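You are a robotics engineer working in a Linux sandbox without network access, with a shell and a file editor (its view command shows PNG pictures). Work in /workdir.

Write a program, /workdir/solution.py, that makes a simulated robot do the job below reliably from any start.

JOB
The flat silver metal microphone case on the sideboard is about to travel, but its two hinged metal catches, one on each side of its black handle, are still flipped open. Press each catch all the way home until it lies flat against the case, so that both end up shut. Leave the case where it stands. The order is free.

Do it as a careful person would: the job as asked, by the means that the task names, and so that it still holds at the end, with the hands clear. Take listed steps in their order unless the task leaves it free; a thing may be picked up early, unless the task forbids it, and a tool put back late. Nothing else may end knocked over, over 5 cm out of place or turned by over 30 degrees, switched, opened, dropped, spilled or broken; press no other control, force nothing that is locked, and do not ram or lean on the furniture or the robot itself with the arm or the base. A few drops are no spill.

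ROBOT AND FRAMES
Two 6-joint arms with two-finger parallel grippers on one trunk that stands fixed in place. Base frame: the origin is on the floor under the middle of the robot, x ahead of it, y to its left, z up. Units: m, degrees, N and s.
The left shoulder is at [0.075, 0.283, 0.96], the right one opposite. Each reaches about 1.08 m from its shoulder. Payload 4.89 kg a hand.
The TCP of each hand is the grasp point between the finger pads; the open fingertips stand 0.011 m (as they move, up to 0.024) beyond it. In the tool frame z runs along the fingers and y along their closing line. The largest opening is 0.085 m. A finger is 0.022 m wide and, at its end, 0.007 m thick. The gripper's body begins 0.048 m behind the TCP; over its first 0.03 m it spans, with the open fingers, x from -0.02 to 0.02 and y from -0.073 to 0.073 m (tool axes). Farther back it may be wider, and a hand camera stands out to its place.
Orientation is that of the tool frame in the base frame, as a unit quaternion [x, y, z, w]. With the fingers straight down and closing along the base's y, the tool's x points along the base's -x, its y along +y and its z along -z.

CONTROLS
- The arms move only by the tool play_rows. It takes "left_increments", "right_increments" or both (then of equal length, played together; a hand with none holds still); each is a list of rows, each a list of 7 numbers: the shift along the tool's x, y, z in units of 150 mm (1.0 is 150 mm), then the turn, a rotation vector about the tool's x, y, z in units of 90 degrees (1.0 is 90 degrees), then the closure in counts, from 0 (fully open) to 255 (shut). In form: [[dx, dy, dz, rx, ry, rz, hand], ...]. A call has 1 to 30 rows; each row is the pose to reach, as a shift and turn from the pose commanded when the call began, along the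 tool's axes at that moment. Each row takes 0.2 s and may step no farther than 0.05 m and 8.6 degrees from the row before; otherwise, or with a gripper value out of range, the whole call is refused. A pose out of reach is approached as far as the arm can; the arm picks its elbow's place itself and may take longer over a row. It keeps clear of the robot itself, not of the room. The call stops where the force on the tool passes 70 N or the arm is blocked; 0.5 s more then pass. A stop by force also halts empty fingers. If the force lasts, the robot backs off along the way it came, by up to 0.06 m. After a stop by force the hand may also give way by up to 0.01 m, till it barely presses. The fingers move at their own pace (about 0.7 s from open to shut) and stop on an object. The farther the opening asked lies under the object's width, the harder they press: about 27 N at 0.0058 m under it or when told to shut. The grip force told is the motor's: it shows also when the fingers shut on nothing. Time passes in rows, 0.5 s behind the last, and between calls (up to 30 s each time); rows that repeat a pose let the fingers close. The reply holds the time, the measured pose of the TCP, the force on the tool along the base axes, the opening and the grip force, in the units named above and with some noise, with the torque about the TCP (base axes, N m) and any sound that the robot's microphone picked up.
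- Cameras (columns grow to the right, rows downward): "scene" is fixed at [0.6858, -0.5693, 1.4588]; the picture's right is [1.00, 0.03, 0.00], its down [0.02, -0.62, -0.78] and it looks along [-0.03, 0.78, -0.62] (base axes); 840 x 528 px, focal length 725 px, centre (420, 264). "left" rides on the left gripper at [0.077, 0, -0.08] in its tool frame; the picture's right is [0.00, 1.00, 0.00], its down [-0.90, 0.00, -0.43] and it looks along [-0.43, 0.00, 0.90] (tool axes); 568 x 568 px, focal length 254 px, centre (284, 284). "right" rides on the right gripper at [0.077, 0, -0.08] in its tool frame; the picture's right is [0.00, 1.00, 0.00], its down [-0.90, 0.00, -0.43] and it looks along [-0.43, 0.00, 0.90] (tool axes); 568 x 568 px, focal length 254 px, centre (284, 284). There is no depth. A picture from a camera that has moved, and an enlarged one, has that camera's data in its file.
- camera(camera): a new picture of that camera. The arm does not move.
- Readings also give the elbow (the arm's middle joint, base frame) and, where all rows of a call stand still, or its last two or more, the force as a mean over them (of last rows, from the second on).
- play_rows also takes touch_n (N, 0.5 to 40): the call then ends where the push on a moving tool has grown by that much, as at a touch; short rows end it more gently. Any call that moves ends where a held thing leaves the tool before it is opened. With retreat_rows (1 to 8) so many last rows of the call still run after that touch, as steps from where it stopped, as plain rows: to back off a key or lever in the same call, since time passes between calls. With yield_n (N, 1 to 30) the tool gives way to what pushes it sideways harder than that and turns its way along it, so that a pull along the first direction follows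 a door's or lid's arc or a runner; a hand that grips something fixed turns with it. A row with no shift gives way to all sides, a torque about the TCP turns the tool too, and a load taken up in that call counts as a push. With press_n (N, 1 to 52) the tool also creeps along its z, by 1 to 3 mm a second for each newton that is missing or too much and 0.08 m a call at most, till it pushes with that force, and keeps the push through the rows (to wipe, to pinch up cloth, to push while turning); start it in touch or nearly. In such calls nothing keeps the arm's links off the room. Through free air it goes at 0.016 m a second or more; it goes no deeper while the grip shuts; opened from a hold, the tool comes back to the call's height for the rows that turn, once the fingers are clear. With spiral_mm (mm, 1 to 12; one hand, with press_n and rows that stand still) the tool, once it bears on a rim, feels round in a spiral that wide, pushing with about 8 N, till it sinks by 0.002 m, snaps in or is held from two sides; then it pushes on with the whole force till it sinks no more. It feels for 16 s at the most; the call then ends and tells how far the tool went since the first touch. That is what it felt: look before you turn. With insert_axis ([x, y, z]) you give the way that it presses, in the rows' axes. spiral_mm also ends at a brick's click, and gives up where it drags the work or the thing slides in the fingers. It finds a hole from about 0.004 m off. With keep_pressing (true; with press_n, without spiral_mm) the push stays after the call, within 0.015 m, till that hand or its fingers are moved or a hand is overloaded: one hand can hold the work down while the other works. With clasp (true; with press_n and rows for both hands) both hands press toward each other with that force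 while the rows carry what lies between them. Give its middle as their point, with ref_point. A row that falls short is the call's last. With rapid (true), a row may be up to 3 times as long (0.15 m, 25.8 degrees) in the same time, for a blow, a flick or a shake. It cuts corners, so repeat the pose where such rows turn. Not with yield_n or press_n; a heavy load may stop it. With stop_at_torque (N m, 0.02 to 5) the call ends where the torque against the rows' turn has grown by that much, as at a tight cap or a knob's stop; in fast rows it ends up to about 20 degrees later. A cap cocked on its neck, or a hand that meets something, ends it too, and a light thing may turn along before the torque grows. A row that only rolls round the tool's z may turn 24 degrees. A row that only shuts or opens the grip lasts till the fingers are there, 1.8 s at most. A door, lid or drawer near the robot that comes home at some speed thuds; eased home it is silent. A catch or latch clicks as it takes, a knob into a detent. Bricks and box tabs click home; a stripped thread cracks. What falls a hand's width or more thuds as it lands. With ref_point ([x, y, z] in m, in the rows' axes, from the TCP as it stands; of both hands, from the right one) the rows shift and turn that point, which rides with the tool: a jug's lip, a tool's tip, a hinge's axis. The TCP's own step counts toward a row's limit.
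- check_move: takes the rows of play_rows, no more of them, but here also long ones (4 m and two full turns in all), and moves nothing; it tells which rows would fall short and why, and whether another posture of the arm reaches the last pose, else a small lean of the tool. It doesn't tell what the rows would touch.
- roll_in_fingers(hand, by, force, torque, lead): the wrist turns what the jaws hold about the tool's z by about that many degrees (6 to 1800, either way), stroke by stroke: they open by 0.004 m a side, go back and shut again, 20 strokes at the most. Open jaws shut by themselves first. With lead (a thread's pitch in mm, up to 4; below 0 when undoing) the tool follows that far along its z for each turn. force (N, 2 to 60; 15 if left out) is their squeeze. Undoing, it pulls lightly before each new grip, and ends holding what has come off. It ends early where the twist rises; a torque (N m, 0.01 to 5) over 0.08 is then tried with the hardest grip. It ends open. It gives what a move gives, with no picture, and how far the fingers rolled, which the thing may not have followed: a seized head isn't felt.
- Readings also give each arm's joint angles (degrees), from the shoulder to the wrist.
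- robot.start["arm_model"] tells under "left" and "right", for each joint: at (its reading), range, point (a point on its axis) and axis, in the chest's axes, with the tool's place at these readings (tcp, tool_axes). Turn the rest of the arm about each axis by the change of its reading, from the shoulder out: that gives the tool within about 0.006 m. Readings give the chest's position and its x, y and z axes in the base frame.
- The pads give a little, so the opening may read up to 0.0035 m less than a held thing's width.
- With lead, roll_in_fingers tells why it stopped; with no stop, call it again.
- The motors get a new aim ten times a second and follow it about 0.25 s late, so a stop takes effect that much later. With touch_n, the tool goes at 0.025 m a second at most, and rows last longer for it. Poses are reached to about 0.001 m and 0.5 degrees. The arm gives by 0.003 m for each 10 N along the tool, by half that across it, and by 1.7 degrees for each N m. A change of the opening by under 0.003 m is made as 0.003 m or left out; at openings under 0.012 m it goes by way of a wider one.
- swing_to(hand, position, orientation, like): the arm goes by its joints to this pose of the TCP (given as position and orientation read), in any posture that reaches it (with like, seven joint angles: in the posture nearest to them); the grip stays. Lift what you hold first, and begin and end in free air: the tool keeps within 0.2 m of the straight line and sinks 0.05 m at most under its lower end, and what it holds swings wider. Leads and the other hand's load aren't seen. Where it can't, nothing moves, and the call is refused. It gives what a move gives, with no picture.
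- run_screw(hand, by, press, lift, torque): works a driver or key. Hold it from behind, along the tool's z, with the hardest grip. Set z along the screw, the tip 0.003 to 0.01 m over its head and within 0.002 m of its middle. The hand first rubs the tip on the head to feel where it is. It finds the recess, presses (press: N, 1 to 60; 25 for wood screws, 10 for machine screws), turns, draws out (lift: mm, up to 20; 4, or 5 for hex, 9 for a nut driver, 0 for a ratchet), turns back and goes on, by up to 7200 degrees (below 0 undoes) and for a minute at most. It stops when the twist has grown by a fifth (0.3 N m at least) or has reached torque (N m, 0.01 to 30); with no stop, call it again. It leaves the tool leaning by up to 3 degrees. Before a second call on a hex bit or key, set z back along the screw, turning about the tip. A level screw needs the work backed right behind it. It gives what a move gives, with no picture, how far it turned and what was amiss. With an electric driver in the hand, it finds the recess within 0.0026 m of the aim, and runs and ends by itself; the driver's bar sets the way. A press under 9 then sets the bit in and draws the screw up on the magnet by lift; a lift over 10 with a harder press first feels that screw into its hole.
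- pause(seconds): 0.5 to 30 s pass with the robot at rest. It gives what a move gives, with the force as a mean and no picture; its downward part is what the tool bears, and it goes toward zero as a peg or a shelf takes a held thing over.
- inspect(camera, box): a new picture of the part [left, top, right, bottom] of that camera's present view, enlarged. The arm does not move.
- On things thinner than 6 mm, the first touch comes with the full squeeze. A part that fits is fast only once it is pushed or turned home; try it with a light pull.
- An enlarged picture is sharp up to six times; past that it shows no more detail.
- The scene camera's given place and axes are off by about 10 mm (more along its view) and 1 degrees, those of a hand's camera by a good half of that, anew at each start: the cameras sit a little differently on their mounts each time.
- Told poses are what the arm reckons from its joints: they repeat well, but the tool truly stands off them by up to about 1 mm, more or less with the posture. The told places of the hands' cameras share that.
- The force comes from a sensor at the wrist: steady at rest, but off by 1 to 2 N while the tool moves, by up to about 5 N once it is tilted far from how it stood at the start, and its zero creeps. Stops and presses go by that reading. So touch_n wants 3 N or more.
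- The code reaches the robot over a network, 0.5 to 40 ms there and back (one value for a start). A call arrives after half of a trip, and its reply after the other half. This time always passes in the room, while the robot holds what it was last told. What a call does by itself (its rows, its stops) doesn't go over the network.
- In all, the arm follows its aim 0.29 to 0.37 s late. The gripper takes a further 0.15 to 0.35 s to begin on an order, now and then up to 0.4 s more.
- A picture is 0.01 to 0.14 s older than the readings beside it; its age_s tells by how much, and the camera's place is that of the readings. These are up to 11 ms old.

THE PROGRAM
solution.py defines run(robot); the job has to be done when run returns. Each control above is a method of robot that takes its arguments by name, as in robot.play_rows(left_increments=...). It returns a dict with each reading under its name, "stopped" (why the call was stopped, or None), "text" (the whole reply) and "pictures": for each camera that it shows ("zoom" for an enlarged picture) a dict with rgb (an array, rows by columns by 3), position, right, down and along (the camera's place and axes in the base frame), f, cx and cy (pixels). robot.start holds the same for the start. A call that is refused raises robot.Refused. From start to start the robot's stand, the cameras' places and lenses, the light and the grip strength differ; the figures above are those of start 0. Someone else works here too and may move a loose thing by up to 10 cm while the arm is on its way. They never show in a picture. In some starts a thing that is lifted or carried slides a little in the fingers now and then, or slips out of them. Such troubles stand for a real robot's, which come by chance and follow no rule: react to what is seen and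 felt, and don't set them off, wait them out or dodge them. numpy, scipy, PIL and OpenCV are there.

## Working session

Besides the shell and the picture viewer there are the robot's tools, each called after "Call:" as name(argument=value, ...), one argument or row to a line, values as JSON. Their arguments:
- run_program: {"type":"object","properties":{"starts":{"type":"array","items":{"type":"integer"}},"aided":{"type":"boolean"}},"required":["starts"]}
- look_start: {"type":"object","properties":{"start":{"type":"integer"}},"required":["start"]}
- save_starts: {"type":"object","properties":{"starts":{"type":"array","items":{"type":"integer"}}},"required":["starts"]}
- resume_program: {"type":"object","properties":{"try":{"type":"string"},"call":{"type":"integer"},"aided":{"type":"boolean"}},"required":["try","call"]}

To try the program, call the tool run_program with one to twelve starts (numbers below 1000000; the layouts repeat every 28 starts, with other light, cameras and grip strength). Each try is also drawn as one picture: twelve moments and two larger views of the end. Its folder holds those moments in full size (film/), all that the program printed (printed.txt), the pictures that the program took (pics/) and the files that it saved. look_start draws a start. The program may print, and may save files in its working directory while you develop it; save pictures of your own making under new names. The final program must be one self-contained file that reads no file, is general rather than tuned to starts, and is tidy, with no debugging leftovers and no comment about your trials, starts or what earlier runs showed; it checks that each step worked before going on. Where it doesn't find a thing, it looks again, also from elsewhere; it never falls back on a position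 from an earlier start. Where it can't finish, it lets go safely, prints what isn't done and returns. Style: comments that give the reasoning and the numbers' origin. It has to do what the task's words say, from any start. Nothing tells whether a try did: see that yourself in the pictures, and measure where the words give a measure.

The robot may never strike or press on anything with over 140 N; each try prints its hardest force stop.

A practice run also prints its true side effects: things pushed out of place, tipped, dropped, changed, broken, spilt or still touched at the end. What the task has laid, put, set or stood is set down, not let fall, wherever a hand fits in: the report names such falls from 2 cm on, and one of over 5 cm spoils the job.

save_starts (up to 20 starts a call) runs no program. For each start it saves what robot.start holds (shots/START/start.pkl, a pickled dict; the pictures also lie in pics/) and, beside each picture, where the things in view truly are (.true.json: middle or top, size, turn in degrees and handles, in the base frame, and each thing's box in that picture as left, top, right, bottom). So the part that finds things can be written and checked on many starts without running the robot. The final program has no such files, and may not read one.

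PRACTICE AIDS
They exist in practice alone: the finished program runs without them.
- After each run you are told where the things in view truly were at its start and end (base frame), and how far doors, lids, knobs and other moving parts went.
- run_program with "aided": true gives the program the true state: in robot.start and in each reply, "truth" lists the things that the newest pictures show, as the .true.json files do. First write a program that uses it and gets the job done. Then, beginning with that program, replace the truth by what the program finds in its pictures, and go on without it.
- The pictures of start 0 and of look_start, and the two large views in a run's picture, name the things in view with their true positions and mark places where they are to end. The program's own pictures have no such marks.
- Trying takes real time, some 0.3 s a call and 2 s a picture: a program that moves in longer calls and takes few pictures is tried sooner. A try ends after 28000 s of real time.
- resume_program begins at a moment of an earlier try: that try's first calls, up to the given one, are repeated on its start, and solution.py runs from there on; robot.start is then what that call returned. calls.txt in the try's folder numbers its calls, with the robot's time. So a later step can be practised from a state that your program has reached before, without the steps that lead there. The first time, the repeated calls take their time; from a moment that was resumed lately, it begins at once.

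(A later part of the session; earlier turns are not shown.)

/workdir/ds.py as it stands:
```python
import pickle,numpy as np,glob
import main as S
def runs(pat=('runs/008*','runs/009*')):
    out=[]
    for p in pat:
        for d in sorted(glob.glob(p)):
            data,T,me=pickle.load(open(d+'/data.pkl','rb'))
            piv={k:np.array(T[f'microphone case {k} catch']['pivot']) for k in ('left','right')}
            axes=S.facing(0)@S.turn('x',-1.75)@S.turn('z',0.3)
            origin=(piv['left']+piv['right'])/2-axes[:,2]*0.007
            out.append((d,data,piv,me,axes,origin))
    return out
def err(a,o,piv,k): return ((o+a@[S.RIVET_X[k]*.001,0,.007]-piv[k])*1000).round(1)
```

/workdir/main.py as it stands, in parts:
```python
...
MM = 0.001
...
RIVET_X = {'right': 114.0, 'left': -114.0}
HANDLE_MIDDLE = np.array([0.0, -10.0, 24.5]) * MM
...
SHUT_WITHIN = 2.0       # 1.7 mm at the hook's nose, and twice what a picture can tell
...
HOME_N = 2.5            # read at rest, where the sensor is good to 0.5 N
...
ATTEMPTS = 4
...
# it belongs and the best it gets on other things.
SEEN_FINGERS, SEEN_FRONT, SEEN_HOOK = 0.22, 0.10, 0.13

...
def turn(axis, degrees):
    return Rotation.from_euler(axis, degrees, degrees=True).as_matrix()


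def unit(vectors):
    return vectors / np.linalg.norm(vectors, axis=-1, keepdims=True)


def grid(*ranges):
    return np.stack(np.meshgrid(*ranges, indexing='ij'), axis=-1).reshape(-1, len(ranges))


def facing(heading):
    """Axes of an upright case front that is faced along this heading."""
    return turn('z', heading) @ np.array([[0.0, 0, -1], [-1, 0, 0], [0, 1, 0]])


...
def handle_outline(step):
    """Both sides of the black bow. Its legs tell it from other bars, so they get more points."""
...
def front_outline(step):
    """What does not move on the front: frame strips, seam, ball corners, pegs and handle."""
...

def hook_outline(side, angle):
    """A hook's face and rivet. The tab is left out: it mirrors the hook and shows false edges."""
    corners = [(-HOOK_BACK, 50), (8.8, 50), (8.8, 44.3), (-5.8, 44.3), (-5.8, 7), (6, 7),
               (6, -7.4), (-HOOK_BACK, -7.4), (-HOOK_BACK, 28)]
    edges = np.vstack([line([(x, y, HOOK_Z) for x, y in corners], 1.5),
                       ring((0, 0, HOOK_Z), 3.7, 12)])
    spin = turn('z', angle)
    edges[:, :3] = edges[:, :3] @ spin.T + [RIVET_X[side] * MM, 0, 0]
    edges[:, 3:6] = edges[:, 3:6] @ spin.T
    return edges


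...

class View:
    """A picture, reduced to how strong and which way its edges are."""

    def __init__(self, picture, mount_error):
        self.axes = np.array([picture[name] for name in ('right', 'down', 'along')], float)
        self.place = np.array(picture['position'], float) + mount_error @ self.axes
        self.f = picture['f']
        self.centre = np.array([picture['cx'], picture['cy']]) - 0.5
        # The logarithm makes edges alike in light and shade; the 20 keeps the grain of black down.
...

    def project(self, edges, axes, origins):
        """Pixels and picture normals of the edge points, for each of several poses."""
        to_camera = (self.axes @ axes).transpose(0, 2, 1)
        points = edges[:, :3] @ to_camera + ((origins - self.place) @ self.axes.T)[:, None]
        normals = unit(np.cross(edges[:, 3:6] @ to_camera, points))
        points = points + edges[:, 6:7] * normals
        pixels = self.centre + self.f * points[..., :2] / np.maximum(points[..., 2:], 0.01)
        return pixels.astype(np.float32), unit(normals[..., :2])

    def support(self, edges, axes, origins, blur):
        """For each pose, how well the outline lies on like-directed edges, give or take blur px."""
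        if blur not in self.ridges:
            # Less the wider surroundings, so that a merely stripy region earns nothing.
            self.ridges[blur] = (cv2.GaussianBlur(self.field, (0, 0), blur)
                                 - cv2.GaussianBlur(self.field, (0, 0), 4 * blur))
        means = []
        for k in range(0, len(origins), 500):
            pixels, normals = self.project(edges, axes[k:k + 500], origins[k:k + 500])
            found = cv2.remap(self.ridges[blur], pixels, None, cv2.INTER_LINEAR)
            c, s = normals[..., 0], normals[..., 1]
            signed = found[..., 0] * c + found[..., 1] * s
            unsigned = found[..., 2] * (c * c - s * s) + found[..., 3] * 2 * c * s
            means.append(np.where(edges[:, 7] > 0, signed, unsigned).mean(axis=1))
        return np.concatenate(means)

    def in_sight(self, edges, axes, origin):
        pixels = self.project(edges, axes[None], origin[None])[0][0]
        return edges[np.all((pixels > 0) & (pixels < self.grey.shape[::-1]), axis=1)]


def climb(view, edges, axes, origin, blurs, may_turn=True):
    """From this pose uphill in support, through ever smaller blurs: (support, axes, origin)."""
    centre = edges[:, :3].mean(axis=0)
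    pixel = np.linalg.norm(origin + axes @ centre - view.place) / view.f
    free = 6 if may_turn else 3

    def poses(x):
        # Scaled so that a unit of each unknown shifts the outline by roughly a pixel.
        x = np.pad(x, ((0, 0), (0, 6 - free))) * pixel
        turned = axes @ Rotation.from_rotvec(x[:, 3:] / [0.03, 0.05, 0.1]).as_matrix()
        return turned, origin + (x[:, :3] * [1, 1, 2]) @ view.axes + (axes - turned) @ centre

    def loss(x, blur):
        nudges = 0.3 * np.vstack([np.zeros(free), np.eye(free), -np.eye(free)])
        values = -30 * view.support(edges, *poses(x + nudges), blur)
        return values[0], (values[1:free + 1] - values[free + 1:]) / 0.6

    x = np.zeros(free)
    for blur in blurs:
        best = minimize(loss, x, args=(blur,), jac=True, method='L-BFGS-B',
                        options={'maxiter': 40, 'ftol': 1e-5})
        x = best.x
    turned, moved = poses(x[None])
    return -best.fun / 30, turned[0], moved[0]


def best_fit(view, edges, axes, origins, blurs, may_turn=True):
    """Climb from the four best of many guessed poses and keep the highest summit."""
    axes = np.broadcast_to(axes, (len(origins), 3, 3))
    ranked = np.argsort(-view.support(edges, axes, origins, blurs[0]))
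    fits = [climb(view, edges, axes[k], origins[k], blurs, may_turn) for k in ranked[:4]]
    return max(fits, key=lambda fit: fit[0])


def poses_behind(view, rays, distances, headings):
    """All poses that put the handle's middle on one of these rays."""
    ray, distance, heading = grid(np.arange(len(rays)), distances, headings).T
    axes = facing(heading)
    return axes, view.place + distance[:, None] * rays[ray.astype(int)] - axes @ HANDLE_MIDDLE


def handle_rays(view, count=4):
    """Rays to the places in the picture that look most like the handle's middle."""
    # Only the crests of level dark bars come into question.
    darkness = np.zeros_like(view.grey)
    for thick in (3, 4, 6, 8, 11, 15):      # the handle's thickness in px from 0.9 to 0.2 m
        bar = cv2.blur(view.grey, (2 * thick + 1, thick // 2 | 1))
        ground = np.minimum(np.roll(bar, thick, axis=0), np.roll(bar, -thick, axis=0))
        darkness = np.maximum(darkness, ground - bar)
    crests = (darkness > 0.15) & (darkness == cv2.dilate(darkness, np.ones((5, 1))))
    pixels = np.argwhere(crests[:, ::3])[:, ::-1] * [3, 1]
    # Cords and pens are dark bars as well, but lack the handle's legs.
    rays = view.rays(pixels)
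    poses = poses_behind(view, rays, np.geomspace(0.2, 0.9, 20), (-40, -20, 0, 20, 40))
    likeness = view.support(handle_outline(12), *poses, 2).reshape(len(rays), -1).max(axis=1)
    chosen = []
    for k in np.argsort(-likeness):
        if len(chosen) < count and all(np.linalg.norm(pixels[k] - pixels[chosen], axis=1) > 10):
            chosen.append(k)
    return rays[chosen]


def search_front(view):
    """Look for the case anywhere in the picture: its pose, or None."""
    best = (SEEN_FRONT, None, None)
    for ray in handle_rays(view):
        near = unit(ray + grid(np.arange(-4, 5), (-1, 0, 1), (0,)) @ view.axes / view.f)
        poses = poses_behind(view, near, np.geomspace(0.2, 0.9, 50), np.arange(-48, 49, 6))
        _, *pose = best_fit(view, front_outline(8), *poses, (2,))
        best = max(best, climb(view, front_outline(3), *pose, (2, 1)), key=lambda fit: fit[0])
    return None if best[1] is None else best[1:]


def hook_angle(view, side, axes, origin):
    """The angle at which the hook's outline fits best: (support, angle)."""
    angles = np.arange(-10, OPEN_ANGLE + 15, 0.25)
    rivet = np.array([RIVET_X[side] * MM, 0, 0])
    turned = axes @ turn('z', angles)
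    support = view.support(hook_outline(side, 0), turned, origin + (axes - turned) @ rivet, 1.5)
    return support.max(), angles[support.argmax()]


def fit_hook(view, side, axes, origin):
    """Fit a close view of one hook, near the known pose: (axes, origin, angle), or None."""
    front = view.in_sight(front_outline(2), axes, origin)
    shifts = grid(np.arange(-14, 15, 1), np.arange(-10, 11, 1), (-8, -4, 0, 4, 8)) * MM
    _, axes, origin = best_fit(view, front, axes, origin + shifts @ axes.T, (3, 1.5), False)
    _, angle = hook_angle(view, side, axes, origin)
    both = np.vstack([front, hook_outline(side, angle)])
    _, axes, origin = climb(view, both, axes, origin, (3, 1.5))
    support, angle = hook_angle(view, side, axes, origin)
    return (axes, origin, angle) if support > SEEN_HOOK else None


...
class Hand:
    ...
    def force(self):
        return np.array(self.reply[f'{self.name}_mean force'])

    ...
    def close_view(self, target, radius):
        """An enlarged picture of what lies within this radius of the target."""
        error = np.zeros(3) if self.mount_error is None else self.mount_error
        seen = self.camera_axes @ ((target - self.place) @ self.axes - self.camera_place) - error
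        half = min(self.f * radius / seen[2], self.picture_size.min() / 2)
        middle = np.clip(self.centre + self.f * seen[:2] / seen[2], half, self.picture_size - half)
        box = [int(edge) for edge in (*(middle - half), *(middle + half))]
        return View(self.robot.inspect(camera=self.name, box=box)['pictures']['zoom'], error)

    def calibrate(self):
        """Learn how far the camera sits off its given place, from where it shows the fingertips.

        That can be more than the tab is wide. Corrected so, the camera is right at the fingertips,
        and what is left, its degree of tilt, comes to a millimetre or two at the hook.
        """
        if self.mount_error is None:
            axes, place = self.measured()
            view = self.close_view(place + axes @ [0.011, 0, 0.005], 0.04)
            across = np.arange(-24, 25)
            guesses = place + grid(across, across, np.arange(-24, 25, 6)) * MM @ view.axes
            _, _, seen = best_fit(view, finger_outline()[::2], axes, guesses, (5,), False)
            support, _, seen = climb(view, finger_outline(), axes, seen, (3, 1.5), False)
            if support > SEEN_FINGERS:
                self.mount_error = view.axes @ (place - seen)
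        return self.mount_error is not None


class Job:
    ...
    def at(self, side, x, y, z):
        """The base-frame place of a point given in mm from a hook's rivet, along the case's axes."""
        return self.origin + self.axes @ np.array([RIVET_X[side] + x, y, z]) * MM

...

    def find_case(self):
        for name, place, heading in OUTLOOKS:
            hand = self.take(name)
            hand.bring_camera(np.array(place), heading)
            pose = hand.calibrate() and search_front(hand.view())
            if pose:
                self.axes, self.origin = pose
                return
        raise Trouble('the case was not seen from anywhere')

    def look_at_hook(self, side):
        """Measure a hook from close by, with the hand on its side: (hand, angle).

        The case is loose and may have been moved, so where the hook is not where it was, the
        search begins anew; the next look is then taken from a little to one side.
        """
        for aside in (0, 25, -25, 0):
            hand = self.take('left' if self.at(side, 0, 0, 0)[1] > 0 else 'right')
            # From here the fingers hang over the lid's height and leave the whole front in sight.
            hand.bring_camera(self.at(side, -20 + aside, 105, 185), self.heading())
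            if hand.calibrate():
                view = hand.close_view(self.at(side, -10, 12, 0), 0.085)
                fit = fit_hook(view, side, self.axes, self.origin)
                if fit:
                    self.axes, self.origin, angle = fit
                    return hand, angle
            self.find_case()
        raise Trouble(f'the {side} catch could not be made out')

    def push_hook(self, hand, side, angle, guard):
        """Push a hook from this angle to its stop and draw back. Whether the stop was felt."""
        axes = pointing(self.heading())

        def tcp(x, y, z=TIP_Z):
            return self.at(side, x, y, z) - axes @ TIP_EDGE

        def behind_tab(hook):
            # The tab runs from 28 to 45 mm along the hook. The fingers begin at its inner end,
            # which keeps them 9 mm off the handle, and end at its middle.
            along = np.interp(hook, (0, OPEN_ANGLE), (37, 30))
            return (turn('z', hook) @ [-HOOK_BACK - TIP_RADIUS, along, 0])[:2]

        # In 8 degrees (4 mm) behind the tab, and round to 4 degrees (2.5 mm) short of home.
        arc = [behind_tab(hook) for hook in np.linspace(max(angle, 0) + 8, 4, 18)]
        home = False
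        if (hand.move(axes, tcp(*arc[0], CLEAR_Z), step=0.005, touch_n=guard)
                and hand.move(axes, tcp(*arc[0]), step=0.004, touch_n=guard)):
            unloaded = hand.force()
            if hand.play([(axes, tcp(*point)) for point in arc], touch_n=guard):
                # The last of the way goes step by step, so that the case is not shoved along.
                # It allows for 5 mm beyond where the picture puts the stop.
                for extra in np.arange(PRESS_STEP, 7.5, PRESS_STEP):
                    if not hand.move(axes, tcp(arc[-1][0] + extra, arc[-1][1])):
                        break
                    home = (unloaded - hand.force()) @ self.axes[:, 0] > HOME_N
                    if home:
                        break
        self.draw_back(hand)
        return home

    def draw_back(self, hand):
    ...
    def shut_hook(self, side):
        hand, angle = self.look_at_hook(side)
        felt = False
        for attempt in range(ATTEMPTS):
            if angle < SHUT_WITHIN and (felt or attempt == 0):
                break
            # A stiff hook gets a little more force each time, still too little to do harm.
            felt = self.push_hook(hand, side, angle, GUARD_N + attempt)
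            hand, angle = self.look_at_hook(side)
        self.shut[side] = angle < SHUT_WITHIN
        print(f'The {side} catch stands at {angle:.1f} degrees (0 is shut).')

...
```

```bash
cd /workdir && cat > t10.py <<'EOF'
import os; os.environ['OMP_NUM_THREADS']='1'
from ds import *
from main import *
from multiprocessing import Pool
import cv2,time; cv2.setNumThreads(1)
def greys(view,pts,axes,origins):
    to_camera = (view.axes @ axes).transpose(0, 2, 1)
    points = pts @ to_camera + ((origins - view.place) @ view.axes.T)[:, None]
    px=(view.centre + view.f * points[..., :2] / np.maximum(points[..., 2:], 0.01)).astype(np.float32)
    return np.concatenate([cv2.remap(view.grey,px[k:k+30000],None,cv2.INTER_LINEAR) for k in range(0,len(px),30000)])
H=np.array([(50.8,-10,3),(48.5,-10,10),(46.3,-10,18.5),(38,-10,24.5),(20,-10,24.5),(0,-10,24.5)]); H=np.vstack([H,H[:-1]*[-1,1,1]])*MM
F=np.vstack([grid((-160,-120,-80,80,120,160),(-32,20,55),(0,)),grid((-50,-25,0,25,50),(5,30,55),(0,)),grid((-64,64),(-10,),(0,20))])*MM
def f(r):
    d,data,piv,me,A,O=r; s=d+'\n'
    for tag,h,pic,rep in data:
        view=S.View(pic,me[h])
        if tag.startswith('survey'):
            t=time.time()
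            darkness = np.zeros_like(view.grey)
            for thick in (3, 4, 6, 8, 11, 15):
                bar = cv2.blur(view.grey, (2 * thick + 1, thick // 2 | 1))
                ground = np.minimum(np.roll(bar, thick, axis=0), np.roll(bar, -thick, axis=0))
                darkness = np.maximum(darkness, ground - bar)
            crests = (darkness > 0.15) & (darkness == cv2.dilate(darkness, np.ones((5, 1))))
            pixels = np.argwhere(crests[:, ::2])[:, ::-1] * [2, 1]
            rays = view.rays(pixels)
            ax,og = poses_behind(view, rays, np.geomspace(0.2, 0.9, 24), (-40, -20, 0, 20, 40))
            g=greys(view,np.vstack([H,F]),ax,og); gh,gf=g[:,:len(H)],g[:,len(H):]
            good=np.linalg.norm(og-O,axis=1)<0.1
            near=np.linalg.norm(np.cross(og-view.place,unit(O-view.place)),axis=1)<0.06
            s+=f'  {tag} {len(rays)} {time.time()-t:.1f}s '
            for sc in (gf.mean(1)-gh.mean(1)-gf.std(1)-gh.std(1),gf.mean(1)-gh.mean(1)-1.5*gf.std(1)-1.5*gh.std(1),gf.min(1)-gh.max(1)):
                k=sc.argmax()
                s+=f' | {sc[good].max():.2f} vs {sc[~near].max():.2f} {(og[k]-O).round(3)}'
            s+='\n'
    return s
with Pool() as p:
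    for s in p.imap(f,runs()): print(s,end='')
EOF
time python3 t10.py
```

```text
runs/008_start24
  survey 0 2117 1.1s  | 0.98 vs 0.60 [0.004 0.001 0.001] | 0.77 vs 0.42 [0.004 0.001 0.001] | 0.67 vs 0.03 [0.004 0.001 0.001]
  survey 1 1699 0.4s  | 1.13 vs 0.68 [ 0.002 -0.002 -0.003] | 1.00 vs 0.55 [ 0.002 -0.005 -0.002] | 0.90 vs 0.26 [ 0.002 -0.005 -0.002]
  survey 2 1795 0.5s  | 0.95 vs 0.45 [-0.018 -0.015  0.013] | 0.70 vs 0.26 [-0.018 -0.015  0.013] | 0.55 vs 0.07 [-0.018 -0.015  0.013]
  survey 3 1453 0.3s  | 0.69 vs 0.90 [ 0.164 -0.281  0.427] | 0.47 vs 0.61 [ 0.164 -0.281  0.427] | 0.27 vs 0.06 [-0.004  0.007  0.006]
runs/008_start3
  survey 0 1870 1.1s  | 1.07 vs 0.81 [ 0.008 -0.005 -0.003] | 0.88 vs 0.69 [ 0.008 -0.002 -0.003] | 0.72 vs 0.29 [ 0.008 -0.005 -0.003]
  survey 1 1791 0.4s  | 1.40 vs 0.87 [ 0.009 -0.008  0.005] | 1.27 vs 0.72 [ 0.01  -0.005  0.004] | 1.17 vs 0.25 [ 0.01  -0.005  0.004]
  survey 2 1541 0.4s  | 0.98 vs 0.47 [ 0.016  0.005 -0.016] | 0.75 vs 0.30 [-0.007 -0.013  0.005] | 0.37 vs 0.18 [ 0.039  0.032 -0.033]
  survey 3 1500 0.3s  | 0.76 vs 0.86 [-0.062 -0.063  0.143] | 0.53 vs 0.61 [-0.062 -0.063  0.143] | -0.00 vs 0.16 [-0.111  0.374  0.172]
runs/008_start4
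  survey 0 1549 0.4s  | 0.93 vs 0.44 [-0.002 -0.003 -0.003] | 0.72 vs 0.32 [-0.002 -0.003 -0.003] | 0.60 vs 0.06 [ 0.023 -0.004 -0.018]
  survey 1 1347 0.3s  | 1.03 vs 0.59 [-0.002  0.002 -0.008] | 0.87 vs 0.39 [-0.002  0.002 -0.008] | 0.69 vs 0.12 [-0.002  0.002 -0.008]
  survey 2 1404 0.3s  | 1.06 vs 0.40 [ 0.016  0.004 -0.012] | 0.87 vs 0.18 [ 0.016  0.004 -0.012] | 0.83 vs -0.01 [ 0.016  0.004 -0.012]
  survey 3 1175 0.3s  | 0.88 vs 0.53 [ 0.01  -0.017 -0.02 ] | 0.69 vs 0.29 [ 0.01  -0.017 -0.02 ] | 0.39 vs 0.04 [-0.013  0.016 -0.001]
runs/009_start10
  survey 0 1599 0.4s  | 0.89 vs 0.61 [ 0.012 -0.    -0.002] | 0.64 vs 0.45 [ 0.012 -0.003 -0.002] | 0.49 vs 0.25 [ 0.012 -0.003 -0.002]
  survey 1 1647 0.4s  | 0.80 vs 0.65 [ 0.007 -0.001 -0.001] | 0.57 vs 0.47 [ 0.007 -0.001 -0.001] | 0.45 vs 0.21 [ 0.007 -0.001 -0.001]
  survey 2 1385 0.4s  | 1.00 vs 0.50 [-0.004 -0.004  0.004] | 0.80 vs 0.34 [-0.004 -0.004  0.004] | 0.59 vs 0.03 [ 0.022  0.012 -0.015]
  survey 3 1473 0.3s  | 0.84 vs 0.52 [-0.007  0.009  0.007] | 0.60 vs 0.29 [-0.007  0.009  0.007] | 0.22 vs 0.02 [-0.007  0.009  0.007]
runs/009_start11
  survey 0 1796 0.4s  | 0.86 vs 0.61 [ 0.005 -0.001  0.004] | 0.62 vs 0.44 [ 0.03   0.001 -0.011] | 0.51 vs 0.07 [-0.019 -0.004  0.018]
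  survey 1 1763 0.5s  | 1.08 vs 0.67 [ 0.001  0.002 -0.006] | 0.95 vs 0.52 [ 0.001  0.002 -0.006] | 0.71 vs 0.28 [ 0.001  0.002 -0.006]
  survey 2 1549 0.4s  | 0.93 vs 0.41 [ 0.001 -0.003  0.004] | 0.71 vs 0.21 [-0.001  0.     0.005] | 0.50 vs 0.00 [-0.001  0.     0.005]
  survey 3 1437 0.4s  | 0.72 vs 0.82 [ 0.101 -0.189  0.399] | 0.47 vs 0.49 [ 0.101 -0.189  0.399] | 0.23 vs 0.10 [ 0.02  -0.014 -0.017]
runs/009_start13
  survey 0 1858 0.6s  | 1.00 vs 0.61 [-0.005 -0.001  0.007] | 0.79 vs 0.51 [-0.005 -0.001  0.007] | 0.69 vs 0.21 [-0.005 -0.001  0.007]
  survey 1 1590 0.4s  | 1.17 vs 0.57 [ 0.002  0.001 -0.003] | 1.04 vs 0.47 [ 0.002  0.001 -0.003] | 0.84 vs 0.24 [ 0.002  0.001 -0.003]
  survey 2 1592 0.4s  | 1.05 vs 0.38 [-0.008 -0.01   0.008] | 0.87 vs 0.19 [-0.008 -0.01   0.008] | 0.76 vs 0.05 [-0.008 -0.01   0.008]
  survey 3 1235 0.3s  | 0.87 vs 0.72 [-0.005  0.011  0.004] | 0.65 vs 0.45 [-0.005  0.011  0.004] | 0.47 vs 0.17 [-0.005  0.011  0.004]
runs/009_start14
  survey 0 1787 0.4s  | 0.83 vs 0.56 [ 0.004 -0.001 -0.01 ] | 0.57 vs 0.32 [ 0.004 -0.001 -0.01 ] | 0.59 vs 0.21 [ 0.004 -0.004 -0.01 ]
  survey 1 1973 0.6s  | 1.11 vs 0.83 [ 0.015 -0.008 -0.   ] | 0.91 vs 0.64 [ 0.015 -0.008 -0.   ] | 0.49 vs 0.28 [ 0.008 -0.012 -0.007]
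  survey 2 1646 0.5s  | 0.99 vs 0.45 [ 0.022  0.01  -0.015] | 0.78 vs 0.29 [ 0.022  0.01  -0.015] | 0.54 vs -0.00 [-0.003 -0.009  0.003]
  survey 3 1698 0.4s  | 0.74 vs 0.58 [-0.004 -0.001  0.008] | 0.46 vs 0.25 [-0.004 -0.001  0.008] | -0.16 vs 0.08 [-0.123  0.404  0.166]
runs/009_start15
  survey 0 1637 0.4s  | 0.89 vs 0.42 [-0.004  0.     0.004] | 0.64 vs 0.29 [ 0.021  0.003 -0.012] | 0.46 vs 0.05 [-0.004  0.     0.004]
  survey 1 1598 0.5s  | 1.17 vs 0.69 [-0.001 -0.004 -0.   ] | 1.05 vs 0.41 [-0.001 -0.004 -0.   ] | 0.91 vs 0.19 [ 0.024 -0.015 -0.016]
  survey 2 1371 0.4s  | 0.98 vs 0.43 [-0.008 -0.006  0.006] | 0.77 vs 0.21 [-0.008 -0.006  0.006] | 0.58 vs 0.01 [-0.01  -0.003  0.007]
  survey 3 1278 0.3s  | 0.84 vs 0.82 [-0.008  0.007  0.009] | 0.62 vs 0.53 [ 0.015 -0.023 -0.008] | 0.29 vs 0.09 [-0.008  0.007  0.009]
runs/009_start16
  survey 0 1833 0.4s  | 1.00 vs 0.51 [ 0.001 -0.004 -0.005] | 0.78 vs 0.36 [ 0.001 -0.004 -0.005] | 0.67 vs 0.05 [ 0.001 -0.004 -0.005]
  survey 1 1365 0.3s  | 0.96 vs 0.61 [-0.012  0.007  0.005] | 0.80 vs 0.40 [-0.012  0.007  0.005] | 0.55 vs 0.09 [ 0.011 -0.009 -0.009]
  survey 2 1686 0.4s  | 0.93 vs 0.45 [ 0.02   0.012 -0.013] | 0.72 vs 0.26 [ 0.02   0.012 -0.013] | 0.68 vs 0.01 [-0.007 -0.004  0.006]
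  survey 3 1189 0.3s  | 0.80 vs 0.44 [-0.003  0.002 -0.   ] | 0.58 vs 0.18 [-0.005 -0.001  0.002] | 0.32 vs 0.06 [-0.003  0.002 -0.   ]
runs/009_start17
  survey 0 1902 0.4s  | 0.97 vs 0.86 [-0.013  0.     0.007] | 0.75 vs 0.71 [-0.013  0.     0.007] | 0.61 vs 0.25 [-0.013  0.     0.007]
  survey 1 1562 0.5s  | 1.05 vs 0.68 [-0.01   0.002  0.005] | 0.90 vs 0.53 [-0.01   0.002  0.005] | 0.78 vs 0.40 [ 0.015 -0.009 -0.011]
  survey 2 1569 0.4s  | 1.09 vs 0.46 [-0.015 -0.01   0.008] | 0.90 vs 0.25 [-0.015 -0.01   0.008] | 0.72 vs -0.01 [ 0.01   0.012 -0.01 ]
  survey 3 1237 0.3s  | 0.79 vs 0.63 [ 0.007 -0.014 -0.002] | 0.57 vs 0.39 [-0.017  0.013  0.016] | 0.22 vs 0.15 [-0.017  0.013  0.016]
runs/009_start18
  survey 0 1914 0.4s  | 1.01 vs 0.62 [ 0.    -0.001  0.001] | 0.82 vs 0.44 [ 0.    -0.001  0.001] | 0.69 vs 0.02 [ 0.    -0.001  0.001]
  survey 1 1523 0.3s  | 0.98 vs 0.58 [-0.004  0.005  0.003] | 0.83 vs 0.42 [-0.004  0.005  0.003] | 0.57 vs 0.22 [-0.004  0.005  0.003]
  survey 2 1669 0.5s  | 0.93 vs 0.46 [-0.001 -0.004  0.001] | 0.72 vs 0.29 [-0.001 -0.004  0.001] | 0.55 vs 0.05 [-0.001 -0.004  0.001]
  survey 3 1228 0.3s  | 0.78 vs 0.86 [ 0.128 -0.225  0.418] | 0.57 vs 0.58 [ 0.128 -0.225  0.418] | 0.32 vs 0.01 [-0.009  0.015  0.011]
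runs/009_start19
  survey 0 1807 0.4s  | 0.94 vs 0.51 [-0.001 -0.    -0.003] | 0.72 vs 0.31 [-0.001 -0.    -0.003] | 0.63 vs 0.00 [-0.001 -0.    -0.003]
  survey 1 1733 0.7s  | 1.07 vs 0.57 [-0.002  0.005 -0.002] | 0.95 vs 0.43 [-0.002  0.005 -0.002] | 0.81 vs 0.14 [-0.002  0.005 -0.002]
  survey 2 1526 0.4s  | 0.84 vs 0.43 [-0.007 -0.001  0.003] | 0.61 vs 0.19 [-0.007 -0.001  0.003] | 0.40 vs 0.00 [ 0.018  0.022 -0.016]
  survey 3 1421 0.3s  | 0.73 vs 0.66 [-0.008  0.015  0.007] | 0.52 vs 0.33 [-0.008  0.015  0.007] | 0.42 vs 0.08 [-0.005  0.017  0.006]
runs/009_start20
  survey 0 1665 0.4s  | 0.91 vs 0.69 [-0.005 -0.002  0.006] | 0.67 vs 0.56 [-0.005 -0.002  0.006] | 0.48 vs 0.10 [ 0.021 -0.003 -0.01 ]
  survey 1 1701 0.4s  | 1.16 vs 0.65 [ 0.004  0.    -0.008] | 1.05 vs 0.50 [ 0.004  0.    -0.008] | 0.83 vs 0.27 [ 0.004  0.    -0.008]
  survey 2 1436 0.5s  | 0.91 vs 0.45 [-0.007 -0.009  0.007] | 0.71 vs 0.23 [ 0.017  0.017 -0.01 ] | 0.43 vs 0.08 [ 0.045  0.037 -0.032]
  survey 3 1384 0.3s  | 0.73 vs 0.86 [ 0.171 -0.274  0.416] | 0.48 vs 0.59 [ 0.171 -0.274  0.416] | 0.24 vs 0.11 [-0.001  0.012  0.   ]
runs/009_start8
  survey 0 1772 0.4s  | 1.07 vs 0.45 [-0.001 -0.001  0.003] | 0.84 vs 0.27 [-0.001 -0.001  0.003] | 0.72 vs 0.02 [-0.001 -0.001  0.003]
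  survey 1 1449 0.5s  | 1.20 vs 0.65 [-0.001 -0.007 -0.004] | 1.11 vs 0.33 [-0.001 -0.007 -0.004] | 0.85 vs 0.05 [-0.001 -0.007 -0.004]
  survey 2 1512 0.4s  | 0.96 vs 0.41 [-0.005 -0.004  0.003] | 0.77 vs 0.19 [-0.005 -0.004  0.003] | 0.54 vs -0.01 [-0.005 -0.004  0.003]
  survey 3 1207 0.3s  | 0.81 vs 0.56 [-0.013  0.003  0.006] | 0.60 vs 0.33 [-0.013  0.003  0.006] | 0.37 vs 0.08 [ 0.011 -0.025 -0.013]
runs/009_start9
  survey 0 1592 0.4s  | 1.04 vs 0.76 [-0.007 -0.005  0.003] | 0.87 vs 0.57 [-0.007 -0.005  0.003] | 0.72 vs 0.19 [ 0.014 -0.003 -0.012]
  survey 1 1755 0.4s  | 1.14 vs 0.93 [ 0.     0.001 -0.003] | 1.02 vs 0.72 [ 0.     0.001 -0.003] | 0.85 vs 0.32 [ 0.     0.001 -0.003]
  survey 2 1348 0.4s  | 0.97 vs 0.45 [-0.003 -0.008 -0.002] | 0.79 vs 0.32 [-0.003 -0.008 -0.002] | 0.45 vs 0.08 [-0.003 -0.008 -0.002]
  survey 3 1499 0.3s  | 0.75 vs 0.70 [ 0.011 -0.    -0.003] | 0.45 vs 0.42 [ 0.011 -0.    -0.003] | -0.15 vs 0.11 [-0.104  0.374  0.17 ]
real	0m18.689s
user	0m28.438s
sys	0m5.940s
```

```bash
cd /workdir && python3 - <<'EOF'
s=open('main.py').read()
a=s.index('def poses_behind'); b=s.index('def hook_angle')
new='''def poses_behind(view, rays, distances, headings):
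    """All poses of a case lying flat that put the handle's middle on one of these rays."""
    ray, distance, heading = grid(np.arange(len(rays)), distances, headings).T
    axes = facing(heading)
    return axes, view.place + distance[:, None] * rays[ray.astype(int)] - axes @ HANDLE_MIDDLE


def dark_crests(view):
    """Rays to the crests of all level dark bars; the handle's middle is among them."""
    darkness = np.zeros_like(view.grey)
    for thick in (3, 4, 6, 8, 11, 15):      # the handle's thickness in px from 0.9 to 0.2 m
        bar = cv2.blur(view.grey, (2 * thick + 1, thick // 2 | 1))
        ground = np.minimum(np.roll(bar, thick, axis=0), np.roll(bar, -thick, axis=0))
        darkness = np.maximum(darkness, ground - bar)
    crests = (darkness > 0.15) & (darkness == cv2.dilate(darkness, np.ones((5, 1))))
    rays = view.rays(np.argwhere(crests[:, ::2])[:, ::-1] * [2, 1])
    return rays[rays[:, 2] < 0]             # the case lies lower than the camera


def likely_fronts(view, count=3):
    """The poses at which the picture looks most like the case's front, the likeliest first."""
    rays = dark_crests(view)
    if not len(rays):
        return
    distances = np.geomspace(0.2, 0.9, 24)
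    poses = poses_behind(view, rays, distances, (-40, -20, 0, 20, 40))
    # Cords and pens are dark bars too, but no evenly black bow amid an evenly bright plate.
    bow = view.greys(handle_outline(20)[:, :3], *poses)
    plate = view.greys(PLATE_POINTS, *poses)
    likeness = plate.mean(axis=1) - bow.mean(axis=1) - 1.5 * (plate.std(axis=1) + bow.std(axis=1))
    likeness = likeness.reshape(len(rays), len(distances), -1).max(axis=2)
    for _ in range(count):
        ray, distance = np.unravel_index(likeness.argmax(), likeness.shape)
        likeness[np.linalg.norm(rays - rays[ray], axis=1) * view.f < 15] = -np.inf
        # The edges then tell the pose more finely than the brightness did.
        near = unit(rays[ray] + grid(range(-4, 5), (-1, 0, 1), (0,)) @ view.axes / view.f)
        poses = poses_behind(view, near, distances[distance] * np.linspace(0.85, 1.15, 16),
                             range(-48, 49, 4))
        yield best_fit(view, front_outline(4), *poses, (2, 1), free=5)[1:]


'''
s=s[:a]+new+s[b:]
s=s.replace('''    def project(self, edges, axes, origins):
        """Pixels and picture normals of the edge points, for each of several poses."""
        to_camera = (self.axes @ axes).transpose(0, 2, 1)
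        points = edges[:, :3] @ to_camera + ((origins - self.place) @ self.axes.T)[:, None]
        normals = unit(np.cross(edges[:, 3:6] @ to_camera, points))
        points = points + edges[:, 6:7] * normals
        pixels = self.centre + self.f * points[..., :2] / np.maximum(points[..., 2:], 0.01)
        return pixels.astype(np.float32), unit(normals[..., :2])
''','''    def seen(self, points, axes, origins):
        """A thing's points in the camera's axes, for each of several poses of the thing."""
        turned = points @ (self.axes @ axes).transpose(0, 2, 1)
        return turned + ((origins - self.place) @ self.axes.T)[:, None]

    def pixels(self, seen):
        flat = seen[..., :2] / np.maximum(seen[..., 2:], 0.01)
        return (self.centre + self.f * flat).astype(np.float32)

    def greys(self, points, axes, origins):
        """For each pose, the brightness at these points."""
        return np.vstack([cv2.remap(self.grey, self.pixels(self.seen(points, *poses)), None,
                                    cv2.INTER_LINEAR) for poses in batches(axes, origins)])

    def project(self, edges, axes, origins):
        """For each pose, the pixels of an outline's points and its normals in the picture."""
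        seen = self.seen(edges[:, :3], axes, origins)
        normals = unit(np.cross(edges[:, 3:6] @ (self.axes @ axes).transpose(0, 2, 1), seen))
        return self.pixels(seen + edges[:, 6:7] * normals), unit(normals[..., :2])
''')
s=s.replace('''        for k in range(0, len(origins), 500):
            pixels, normals = self.project(edges, axes[k:k + 500], origins[k:k + 500])
''','''        for poses in batches(axes, origins):
            pixels, normals = self.project(edges, *poses)
''')
s=s.replace('''class View:''','''def batches(axes, origins, size=500):
    return [(axes[k:k + size], origins[k:k + size]) for k in range(0, len(origins), size)]


class View:''')
s=s.replace('''def climb(view, edges, axes, origin, blurs, may_turn=True):
    """From this pose uphill in support, through ever smaller blurs: (support, axes, origin)."""''','''def climb(view, edges, axes, origin, blurs, free):
    """From this pose uphill in support, through ever smaller blurs: (support, axes, origin).

    Of the six unknowns, three shifts and then the turns about z, y and x, the first few are free.
    """''')
s=s.replace("    free = 6 if may_turn else 3\n","")
s=s.replace("Rotation.from_rotvec(x[:, 3:] / [0.03, 0.05, 0.1])","Rotation.from_rotvec(x[:, :2:-1] / [0.03, 0.05, 0.1])")
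s=s.replace("blurs, may_turn=True):","blurs, free):").replace("blurs, may_turn)","blurs, free)")
s=s.replace("(3, 1.5), False)","(3, 1.5), free=3)").replace("(5,), False)","(5,), free=3)").replace("both, axes, origin, (3, 1.5))","both, axes, origin, (3, 1.5), free=6)")
s=s.replace('''def hook_outline(side, angle):''','''PLATE_POINTS = MM * np.vstack([         # bare metal all over the front and close round the handle
    grid((-160, -120, -80, 80, 120, 160), (-32, 20, 55), (0,)),
    grid((-50, -25, 0, 25, 50), (5, 30, 55), (0,)), grid((-64, 64), (-10,), (0, 20))])


def hook_outline(side, angle):''')
s=s.replace('''            pose = hand.calibrate() and search_front(hand.view())
            if pose:
                self.axes, self.origin = pose
                return
''','''            if hand.calibrate():
                # Only a hook in an enlarged picture proves it, before the hand goes any nearer.
                for self.axes, self.origin in likely_fronts(hand.view()):
                    if any(self.measure(hand, side) is not None for side in RIVET_X):
                        return
''')
s=s.replace('''            if hand.calibrate():
                view = hand.close_view(self.at(side, -10, 12, 0), 0.085)
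                fit = fit_hook(view, side, self.axes, self.origin)
                if fit:
                    self.axes, self.origin, angle = fit
                    return hand, angle
''','''            angle = self.measure(hand, side) if hand.calibrate() else None
            if angle is not None:
                return hand, angle
''')
s=s.replace('''    def find_case(self):''','''    def measure(self, hand, side):
        """A hook's angle in an enlarged picture, which also renews the case's pose; or None."""
        view = hand.close_view(self.at(side, -10, 12, 0), 0.085)
        fit = fit_hook(view, side, self.axes, self.origin)
        if fit is None:
            return None
        self.axes, self.origin, angle = fit
        return angle

    def find_case(self):''')
s=s.replace('''        felt = False
        for attempt in range(ATTEMPTS):
            if angle < SHUT_WITHIN and (felt or attempt == 0):
                break
            # A stiff hook gets a little more force each time, still too little to do harm.
            felt = self.push_hook(''','''        for attempt in range(ATTEMPTS):
            if angle < SHUT_WITHIN:
                break
            # A stiff hook gets a little more force each time, still too little to do harm.
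            self.push_hook(''')
s=s.replace(" Whether the stop was felt.","").replace("        home = False\n","").replace('''                    home = (unloaded - hand.force()) @ self.axes[:, 0] > HOME_N
                    if home:
''','''                    if (unloaded - hand.force()) @ self.axes[:, 0] > HOME_N:
''').replace("        return home\n","")
open('main.py','w').write(s)
EOF
cat > t9.py <<'EOF'
import os; os.environ['OMP_NUM_THREADS']='1'
from ds import *
from multiprocessing import Pool
import cv2,time; cv2.setNumThreads(1)
def f(r):
    d,data,piv,me,A,O=r; s=d+'\n'
    for tag,h,pic,rep in data:
        v=S.View(pic,me[h])
        if tag.startswith('survey'):
            t=time.time()
            for a,o in S.likely_fronts(v,1):
                e=max(np.abs(err(a,o,piv,k)).max() for k in piv)
                s+=f' | {"OK" if e<16 else "--"} {v.support(S.front_outline(3),a[None],o[None],1)[0]:.2f} {e:4.0f} {S.Rotation.from_matrix(A.T@a).as_rotvec(True).round(1)} {time.time()-t:.1f}s'
    return s+'\n'
with Pool() as p:
    for s in p.imap(f,runs()): print(s,end='')
EOF
time python3 t9.py
```

```text
runs/008_start24
 | OK 0.26    3 [ 1.8  0.5 -0.5] 1.3s | OK 0.23    2 [ 1.7 -0.2  0.1] 1.2s | OK 0.21    4 [ 1.7 -0.3  0.1] 1.1s | -- 0.05  412 [ 1.6 45.6 -0. ] 1.1s
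runs/008_start3
 | OK 0.27    5 [ 1.7 -0.2  0.2] 1.2s | OK 0.24    6 [ 1.7 -0.7  0.5] 1.3s | OK 0.20    5 [ 1.7 -0.3  0.3] 1.1s | -- 0.17  153 [ 1.6 30.6 -0.4] 1.1s
runs/008_start4
 | OK 0.24    3 [ 1.7 -0.3  0.2] 1.1s | OK 0.20    7 [ 1.7 -0.8 -0.2] 1.0s | OK 0.20    5 [ 1.8  0.4 -0. ] 1.1s | OK 0.20   12 [ 1.7 -0.3 -1.1] 1.0s
runs/009_start10
 | OK 0.25    2 [ 1.8  0.4 -0.1] 1.0s | -- 0.12  408 [ 2.9 38.   2.8] 1.1s | OK 0.20    4 [ 1.8  0.5 -0.2] 1.0s | OK 0.21    5 [ 1.7 -0.  -0.1] 1.0s
runs/009_start11
 | OK 0.26    4 [1.8 0.7 0.3] 1.1s | OK 0.24    5 [ 1.8  0.7 -0.8] 1.1s | OK 0.21    6 [ 1.8  0.8 -0.1] 1.1s | OK 0.21    6 [ 1.8  0.6 -0.6] 1.1s
runs/009_start13
 | OK 0.26    2 [ 1.8  0.4 -0.1] 1.1s | OK 0.22    3 [1.8 0.2 0.4] 1.1s | OK 0.20    3 [ 1.8  0.5 -0.2] 1.0s | OK 0.21    6 [1.8 0.4 0.3] 1.0s
runs/009_start14
 | OK 0.25    3 [1.8 0.2 0.1] 1.1s | OK 0.22    4 [1.8 0.1 0.3] 1.2s | OK 0.20    2 [ 1.8  0.3 -0.1] 1.0s | OK 0.20    5 [ 1.7 -0.1  0.3] 1.1s
runs/009_start15
 | OK 0.25    3 [ 1.8  0.6 -0.3] 1.1s | OK 0.23    3 [1.8 0.  0.5] 1.0s | OK 0.20    2 [ 1.8  0.4 -0.2] 1.0s | OK 0.21    5 [ 1.7 -0.1  0.4] 1.0s
runs/009_start16
 | OK 0.26    2 [ 1.7 -0.4 -0. ] 1.1s | OK 0.20    2 [ 1.7 -0.2  0.2] 1.0s | OK 0.20    2 [ 1.8  0.3 -0.5] 1.1s | OK 0.20    5 [ 1.7 -0.3 -0. ] 0.9s
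runs/009_start17
 | OK 0.26    3 [ 1.8  1.1 -0.3] 1.2s | OK 0.23    3 [ 1.7 -0.3  0.5] 1.0s | OK 0.20    2 [1.8 0.3 0.2] 1.1s | OK 0.21    4 [ 1.7 -0.   0.4] 0.9s
runs/009_start18
 | OK 0.26    2 [ 1.7 -0.  -0.3] 1.1s | OK 0.22    4 [1.8 0.3 0.1] 1.1s | OK 0.21    5 [ 1.7 -0.4  0.2] 1.1s | OK 0.20    7 [1.8 0.4 0.3] 1.0s
runs/009_start19
 | OK 0.26    4 [ 1.8  0.7 -0.5] 1.1s | OK 0.24    4 [ 1.8  0.2 -0.4] 1.1s | OK 0.20    3 [ 1.8  0.5 -0.4] 1.1s | OK 0.21    7 [ 1.8  0.6 -0.4] 1.0s
runs/009_start20
 | OK 0.26    3 [ 1.8  0.8 -0.3] 1.0s | OK 0.24    3 [ 1.8  0.4 -0.1] 1.0s | OK 0.22    3 [ 1.8  0.1 -0. ] 1.0s | OK 0.21    5 [ 1.8  0.7 -0.3] 1.0s
runs/009_start8
 | OK 0.25    1 [ 1.8  0.2 -0.3] 1.1s | OK 0.23    4 [ 1.7 -1.2 -0. ] 1.1s | OK 0.21    2 [ 1.8  0.  -0.1] 1.0s | OK 0.20    7 [ 1.7 -1.1 -0.1] 1.0s
runs/009_start9
 | OK 0.25    4 [1.8 0.3 0.3] 1.1s | OK 0.23    4 [1.8 0.7 0.1] 1.1s | OK 0.19    6 [ 1.7 -0.1  0.7] 1.0s | -- 0.11  418 [ 3.2 41.6  4.4] 1.1s
real	0m35.751s
user	1m5.137s
sys	0m1.028s
```

```bash
cd /workdir && cat > t11.py <<'EOF'
import os; os.environ['OMP_NUM_THREADS']='1'
from ds import *
from multiprocessing import Pool
import cv2,time; cv2.setNumThreads(1)
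S.SEEN_HOOK=-1
def f(r):
    d,data,piv,me,A,O=r; out=[]; rng=np.random.default_rng(len(d)+int(d.split('start')[1]))
    for tag,h,pic,rep in data:
        if tag.startswith('hook'):
            v=S.View(pic,me[h]); k=tag.split()[2]
            for i in range(6):
                m=rng.choice([0.01,0.02,0.03,0.05,0.08]); t=rng.uniform(0,6.28); yaw=rng.choice([0,0,5,15])*rng.normal()
                A1=S.turn('z',yaw)@A; P=O+A@[S.RIVET_X[k]*.001,0,0]
                O1=P+m*np.array([np.cos(t),np.sin(t),0])-A1@[S.RIVET_X[k]*.001,0,0]
                try: a,o,ang=S.fit_hook(v,k,A1,O1)
                except Exception as e: print(e); continue
                fr=v.in_sight(S.front_outline(2),a,o)
                out.append((m,t,yaw,ang,S.hook_angle(v,k,a,o)[0],v.support(fr,a[None],o[None],1.5)[0],np.abs(err(a,o,piv,k)).max(),S.Rotation.from_matrix(A.T@a).magnitude()*57.3,len(fr)))
    return out
with Pool() as p: R=np.array(sum(p.map(f,runs()),[]))
np.save('R.npy',R)
np.set_printoptions(suppress=True,linewidth=200,precision=3)
good=(R[:,6]<3.5)&(np.abs(R[:,3]-70)<2)&(R[:,7]<3)
print(len(R),good.sum())
for m in np.unique(R[:,0]): print(m,good[R[:,0]==m].mean())
print('good',R[good].min(0),R[good].max(0))
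B=R[~good]; print(B[np.argsort(-B[:,4])][:25])
EOF
time python3 t11.py
```

```text
360 90
0.01 0.8227848101265823
0.02 0.3333333333333333
0.03 0.08333333333333333
0.05 0.0
0.08 0.0
good [  0.01    0.034 -11.269  69.5     0.23    0.258   0.4     0.159 274.   ] [  0.03    6.142   8.598  70.5     0.32    0.312   3.      1.63  322.   ]
[[  0.05    1.308  -1.179   0.25    0.116   0.166  41.9     0.919 303.   ]
 [  0.05    1.272  -0.      0.75    0.112   0.165  41.8     0.916 302.   ]
 [  0.05    3.28   14.899  80.      0.101   0.024  38.6    14.515 222.   ]
 [  0.03    0.011  17.083  73.75    0.1     0.074  20.9    11.059 346.   ]
 [  0.01    6.047  26.619  62.5     0.1     0.019  14.6    27.703 379.   ]
 [  0.03    3.676 -14.893  70.75    0.098   0.121  26.4    17.754 265.   ]
 [  0.01    2.433 -13.291  70.25    0.096   0.121  25.     17.745 285.   ]
 [  0.05    1.739  -0.      0.75    0.093   0.184  43.9     0.865 300.   ]
 [  0.01    5.858  17.707  75.25    0.09    0.051   9.     18.566 337.   ]
 [  0.05    1.789  -0.      1.      0.09    0.173  42.4     1.377 302.   ]
 [  0.02    0.055  -9.012  71.75    0.085   0.049  17.5    11.794 351.   ]
 [  0.03    2.781  12.247  -3.75    0.085   0.045  20.2    10.735 273.   ]
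 [  0.05    1.571   1.964  -3.25    0.084   0.175  51.4     0.794 309.   ]
 [  0.05    1.836   0.      2.75    0.079   0.179  43.2     0.876 298.   ]
 [  0.08    1.472   0.      2.      0.079   0.17   68.4     0.79  326.   ]
 [  0.03    3.163  11.279  61.      0.078   0.039  23.9    12.54  288.   ]
 [  0.01    2.964  28.459  64.75    0.077   0.031   5.9    29.76  374.   ]
 [  0.08    4.588   0.      1.      0.077   0.194  70.5     0.626 363.   ]
 [  0.03    3.752   1.739  69.25    0.073   0.148  20.5     1.567 275.   ]
 [  0.05    1.01  -10.306   4.5     0.071   0.036  33.1    12.462 382.   ]
 [  0.03    2.08    0.     -1.5     0.07    0.173  26.7     0.871 308.   ]
 [  0.05    0.753   8.085  -6.      0.068   0.069  21.6    13.927 353.   ]
 [  0.05    1.249  -0.      0.5     0.067   0.094  49.3     1.933 332.   ]
 [  0.05    1.775  -0.      1.      0.066   0.175  41.7     0.644 222.   ]
 [  0.02    2.088   2.027   0.      0.065   0.173  18.2     0.808 294.   ]]
real	0m59.985s
user	1m51.970s
sys	0m0.585s
```

```bash
cd /workdir && python3 - <<'EOF'
s=open('main.py').read()
s=s.replace("SEEN_FINGERS, SEEN_FRONT, SEEN_HOOK = 0.22, 0.10, 0.13","SEEN_FINGERS, SEEN_HOOK = 0.25, 0.17")
s=s.replace("np.arange(-24, 25, 6)) * MM","np.arange(-30, 31, 6)) * MM")
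s=s.replace('''    front = view.in_sight(front_outline(2), axes, origin)
''','''    front = view.in_sight(front_outline(2), axes, origin)
    if not len(front):
        return None
''')
s=s.replace('''        half = min(self.f * radius / seen[2], self.picture_size.min() / 2)
        middle = np.clip(self.centre + self.f * seen[:2] / seen[2], half, self.picture_size - half)
''','''        scale = self.f / max(seen[2], radius)
        half = min(scale * radius, self.picture_size.min() / 2)
        middle = np.clip(self.centre + scale * seen[:2], half, self.picture_size - half)
''')
open('main.py','w').write(s)
EOF
cat > dbg_tail.py <<'EOF'


_run, _fit = run, fit_hook
def fit_hook(view, side, axes, origin):
    r=_fit(view, side, axes, origin)
    if r is None: print('   fit',side,'NONE')
    else: print('   fit',side,r[2],round(hook_angle(view,side,r[0],r[1])[0],3),(r[1]+r[0]@[RIVET_X[side]*MM,0,.007]).round(4))
    return r
def run(robot):
    class W:
        def __getattr__(s,k): return getattr(robot,k)
        def play_rows(s,**kw):
            rep=robot.play_rows(**kw); h='left' if 'left_increments' in kw else 'right'
            n=len(kw[h+'_increments'])
            if n<=3: print(f'[{np.round(rep[h+"_mean force"],1) if h+"_mean force" in rep else None}]',end='')
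            if rep['stopped']: print('   STOP',h,n,rep['stopped'],rep[h+'_position'],rep[h+'_wrist_force'])
            return rep
    _run(W())
EOF
cat main.py dbg_tail.py > solution.py
```

```text
(no output)
```

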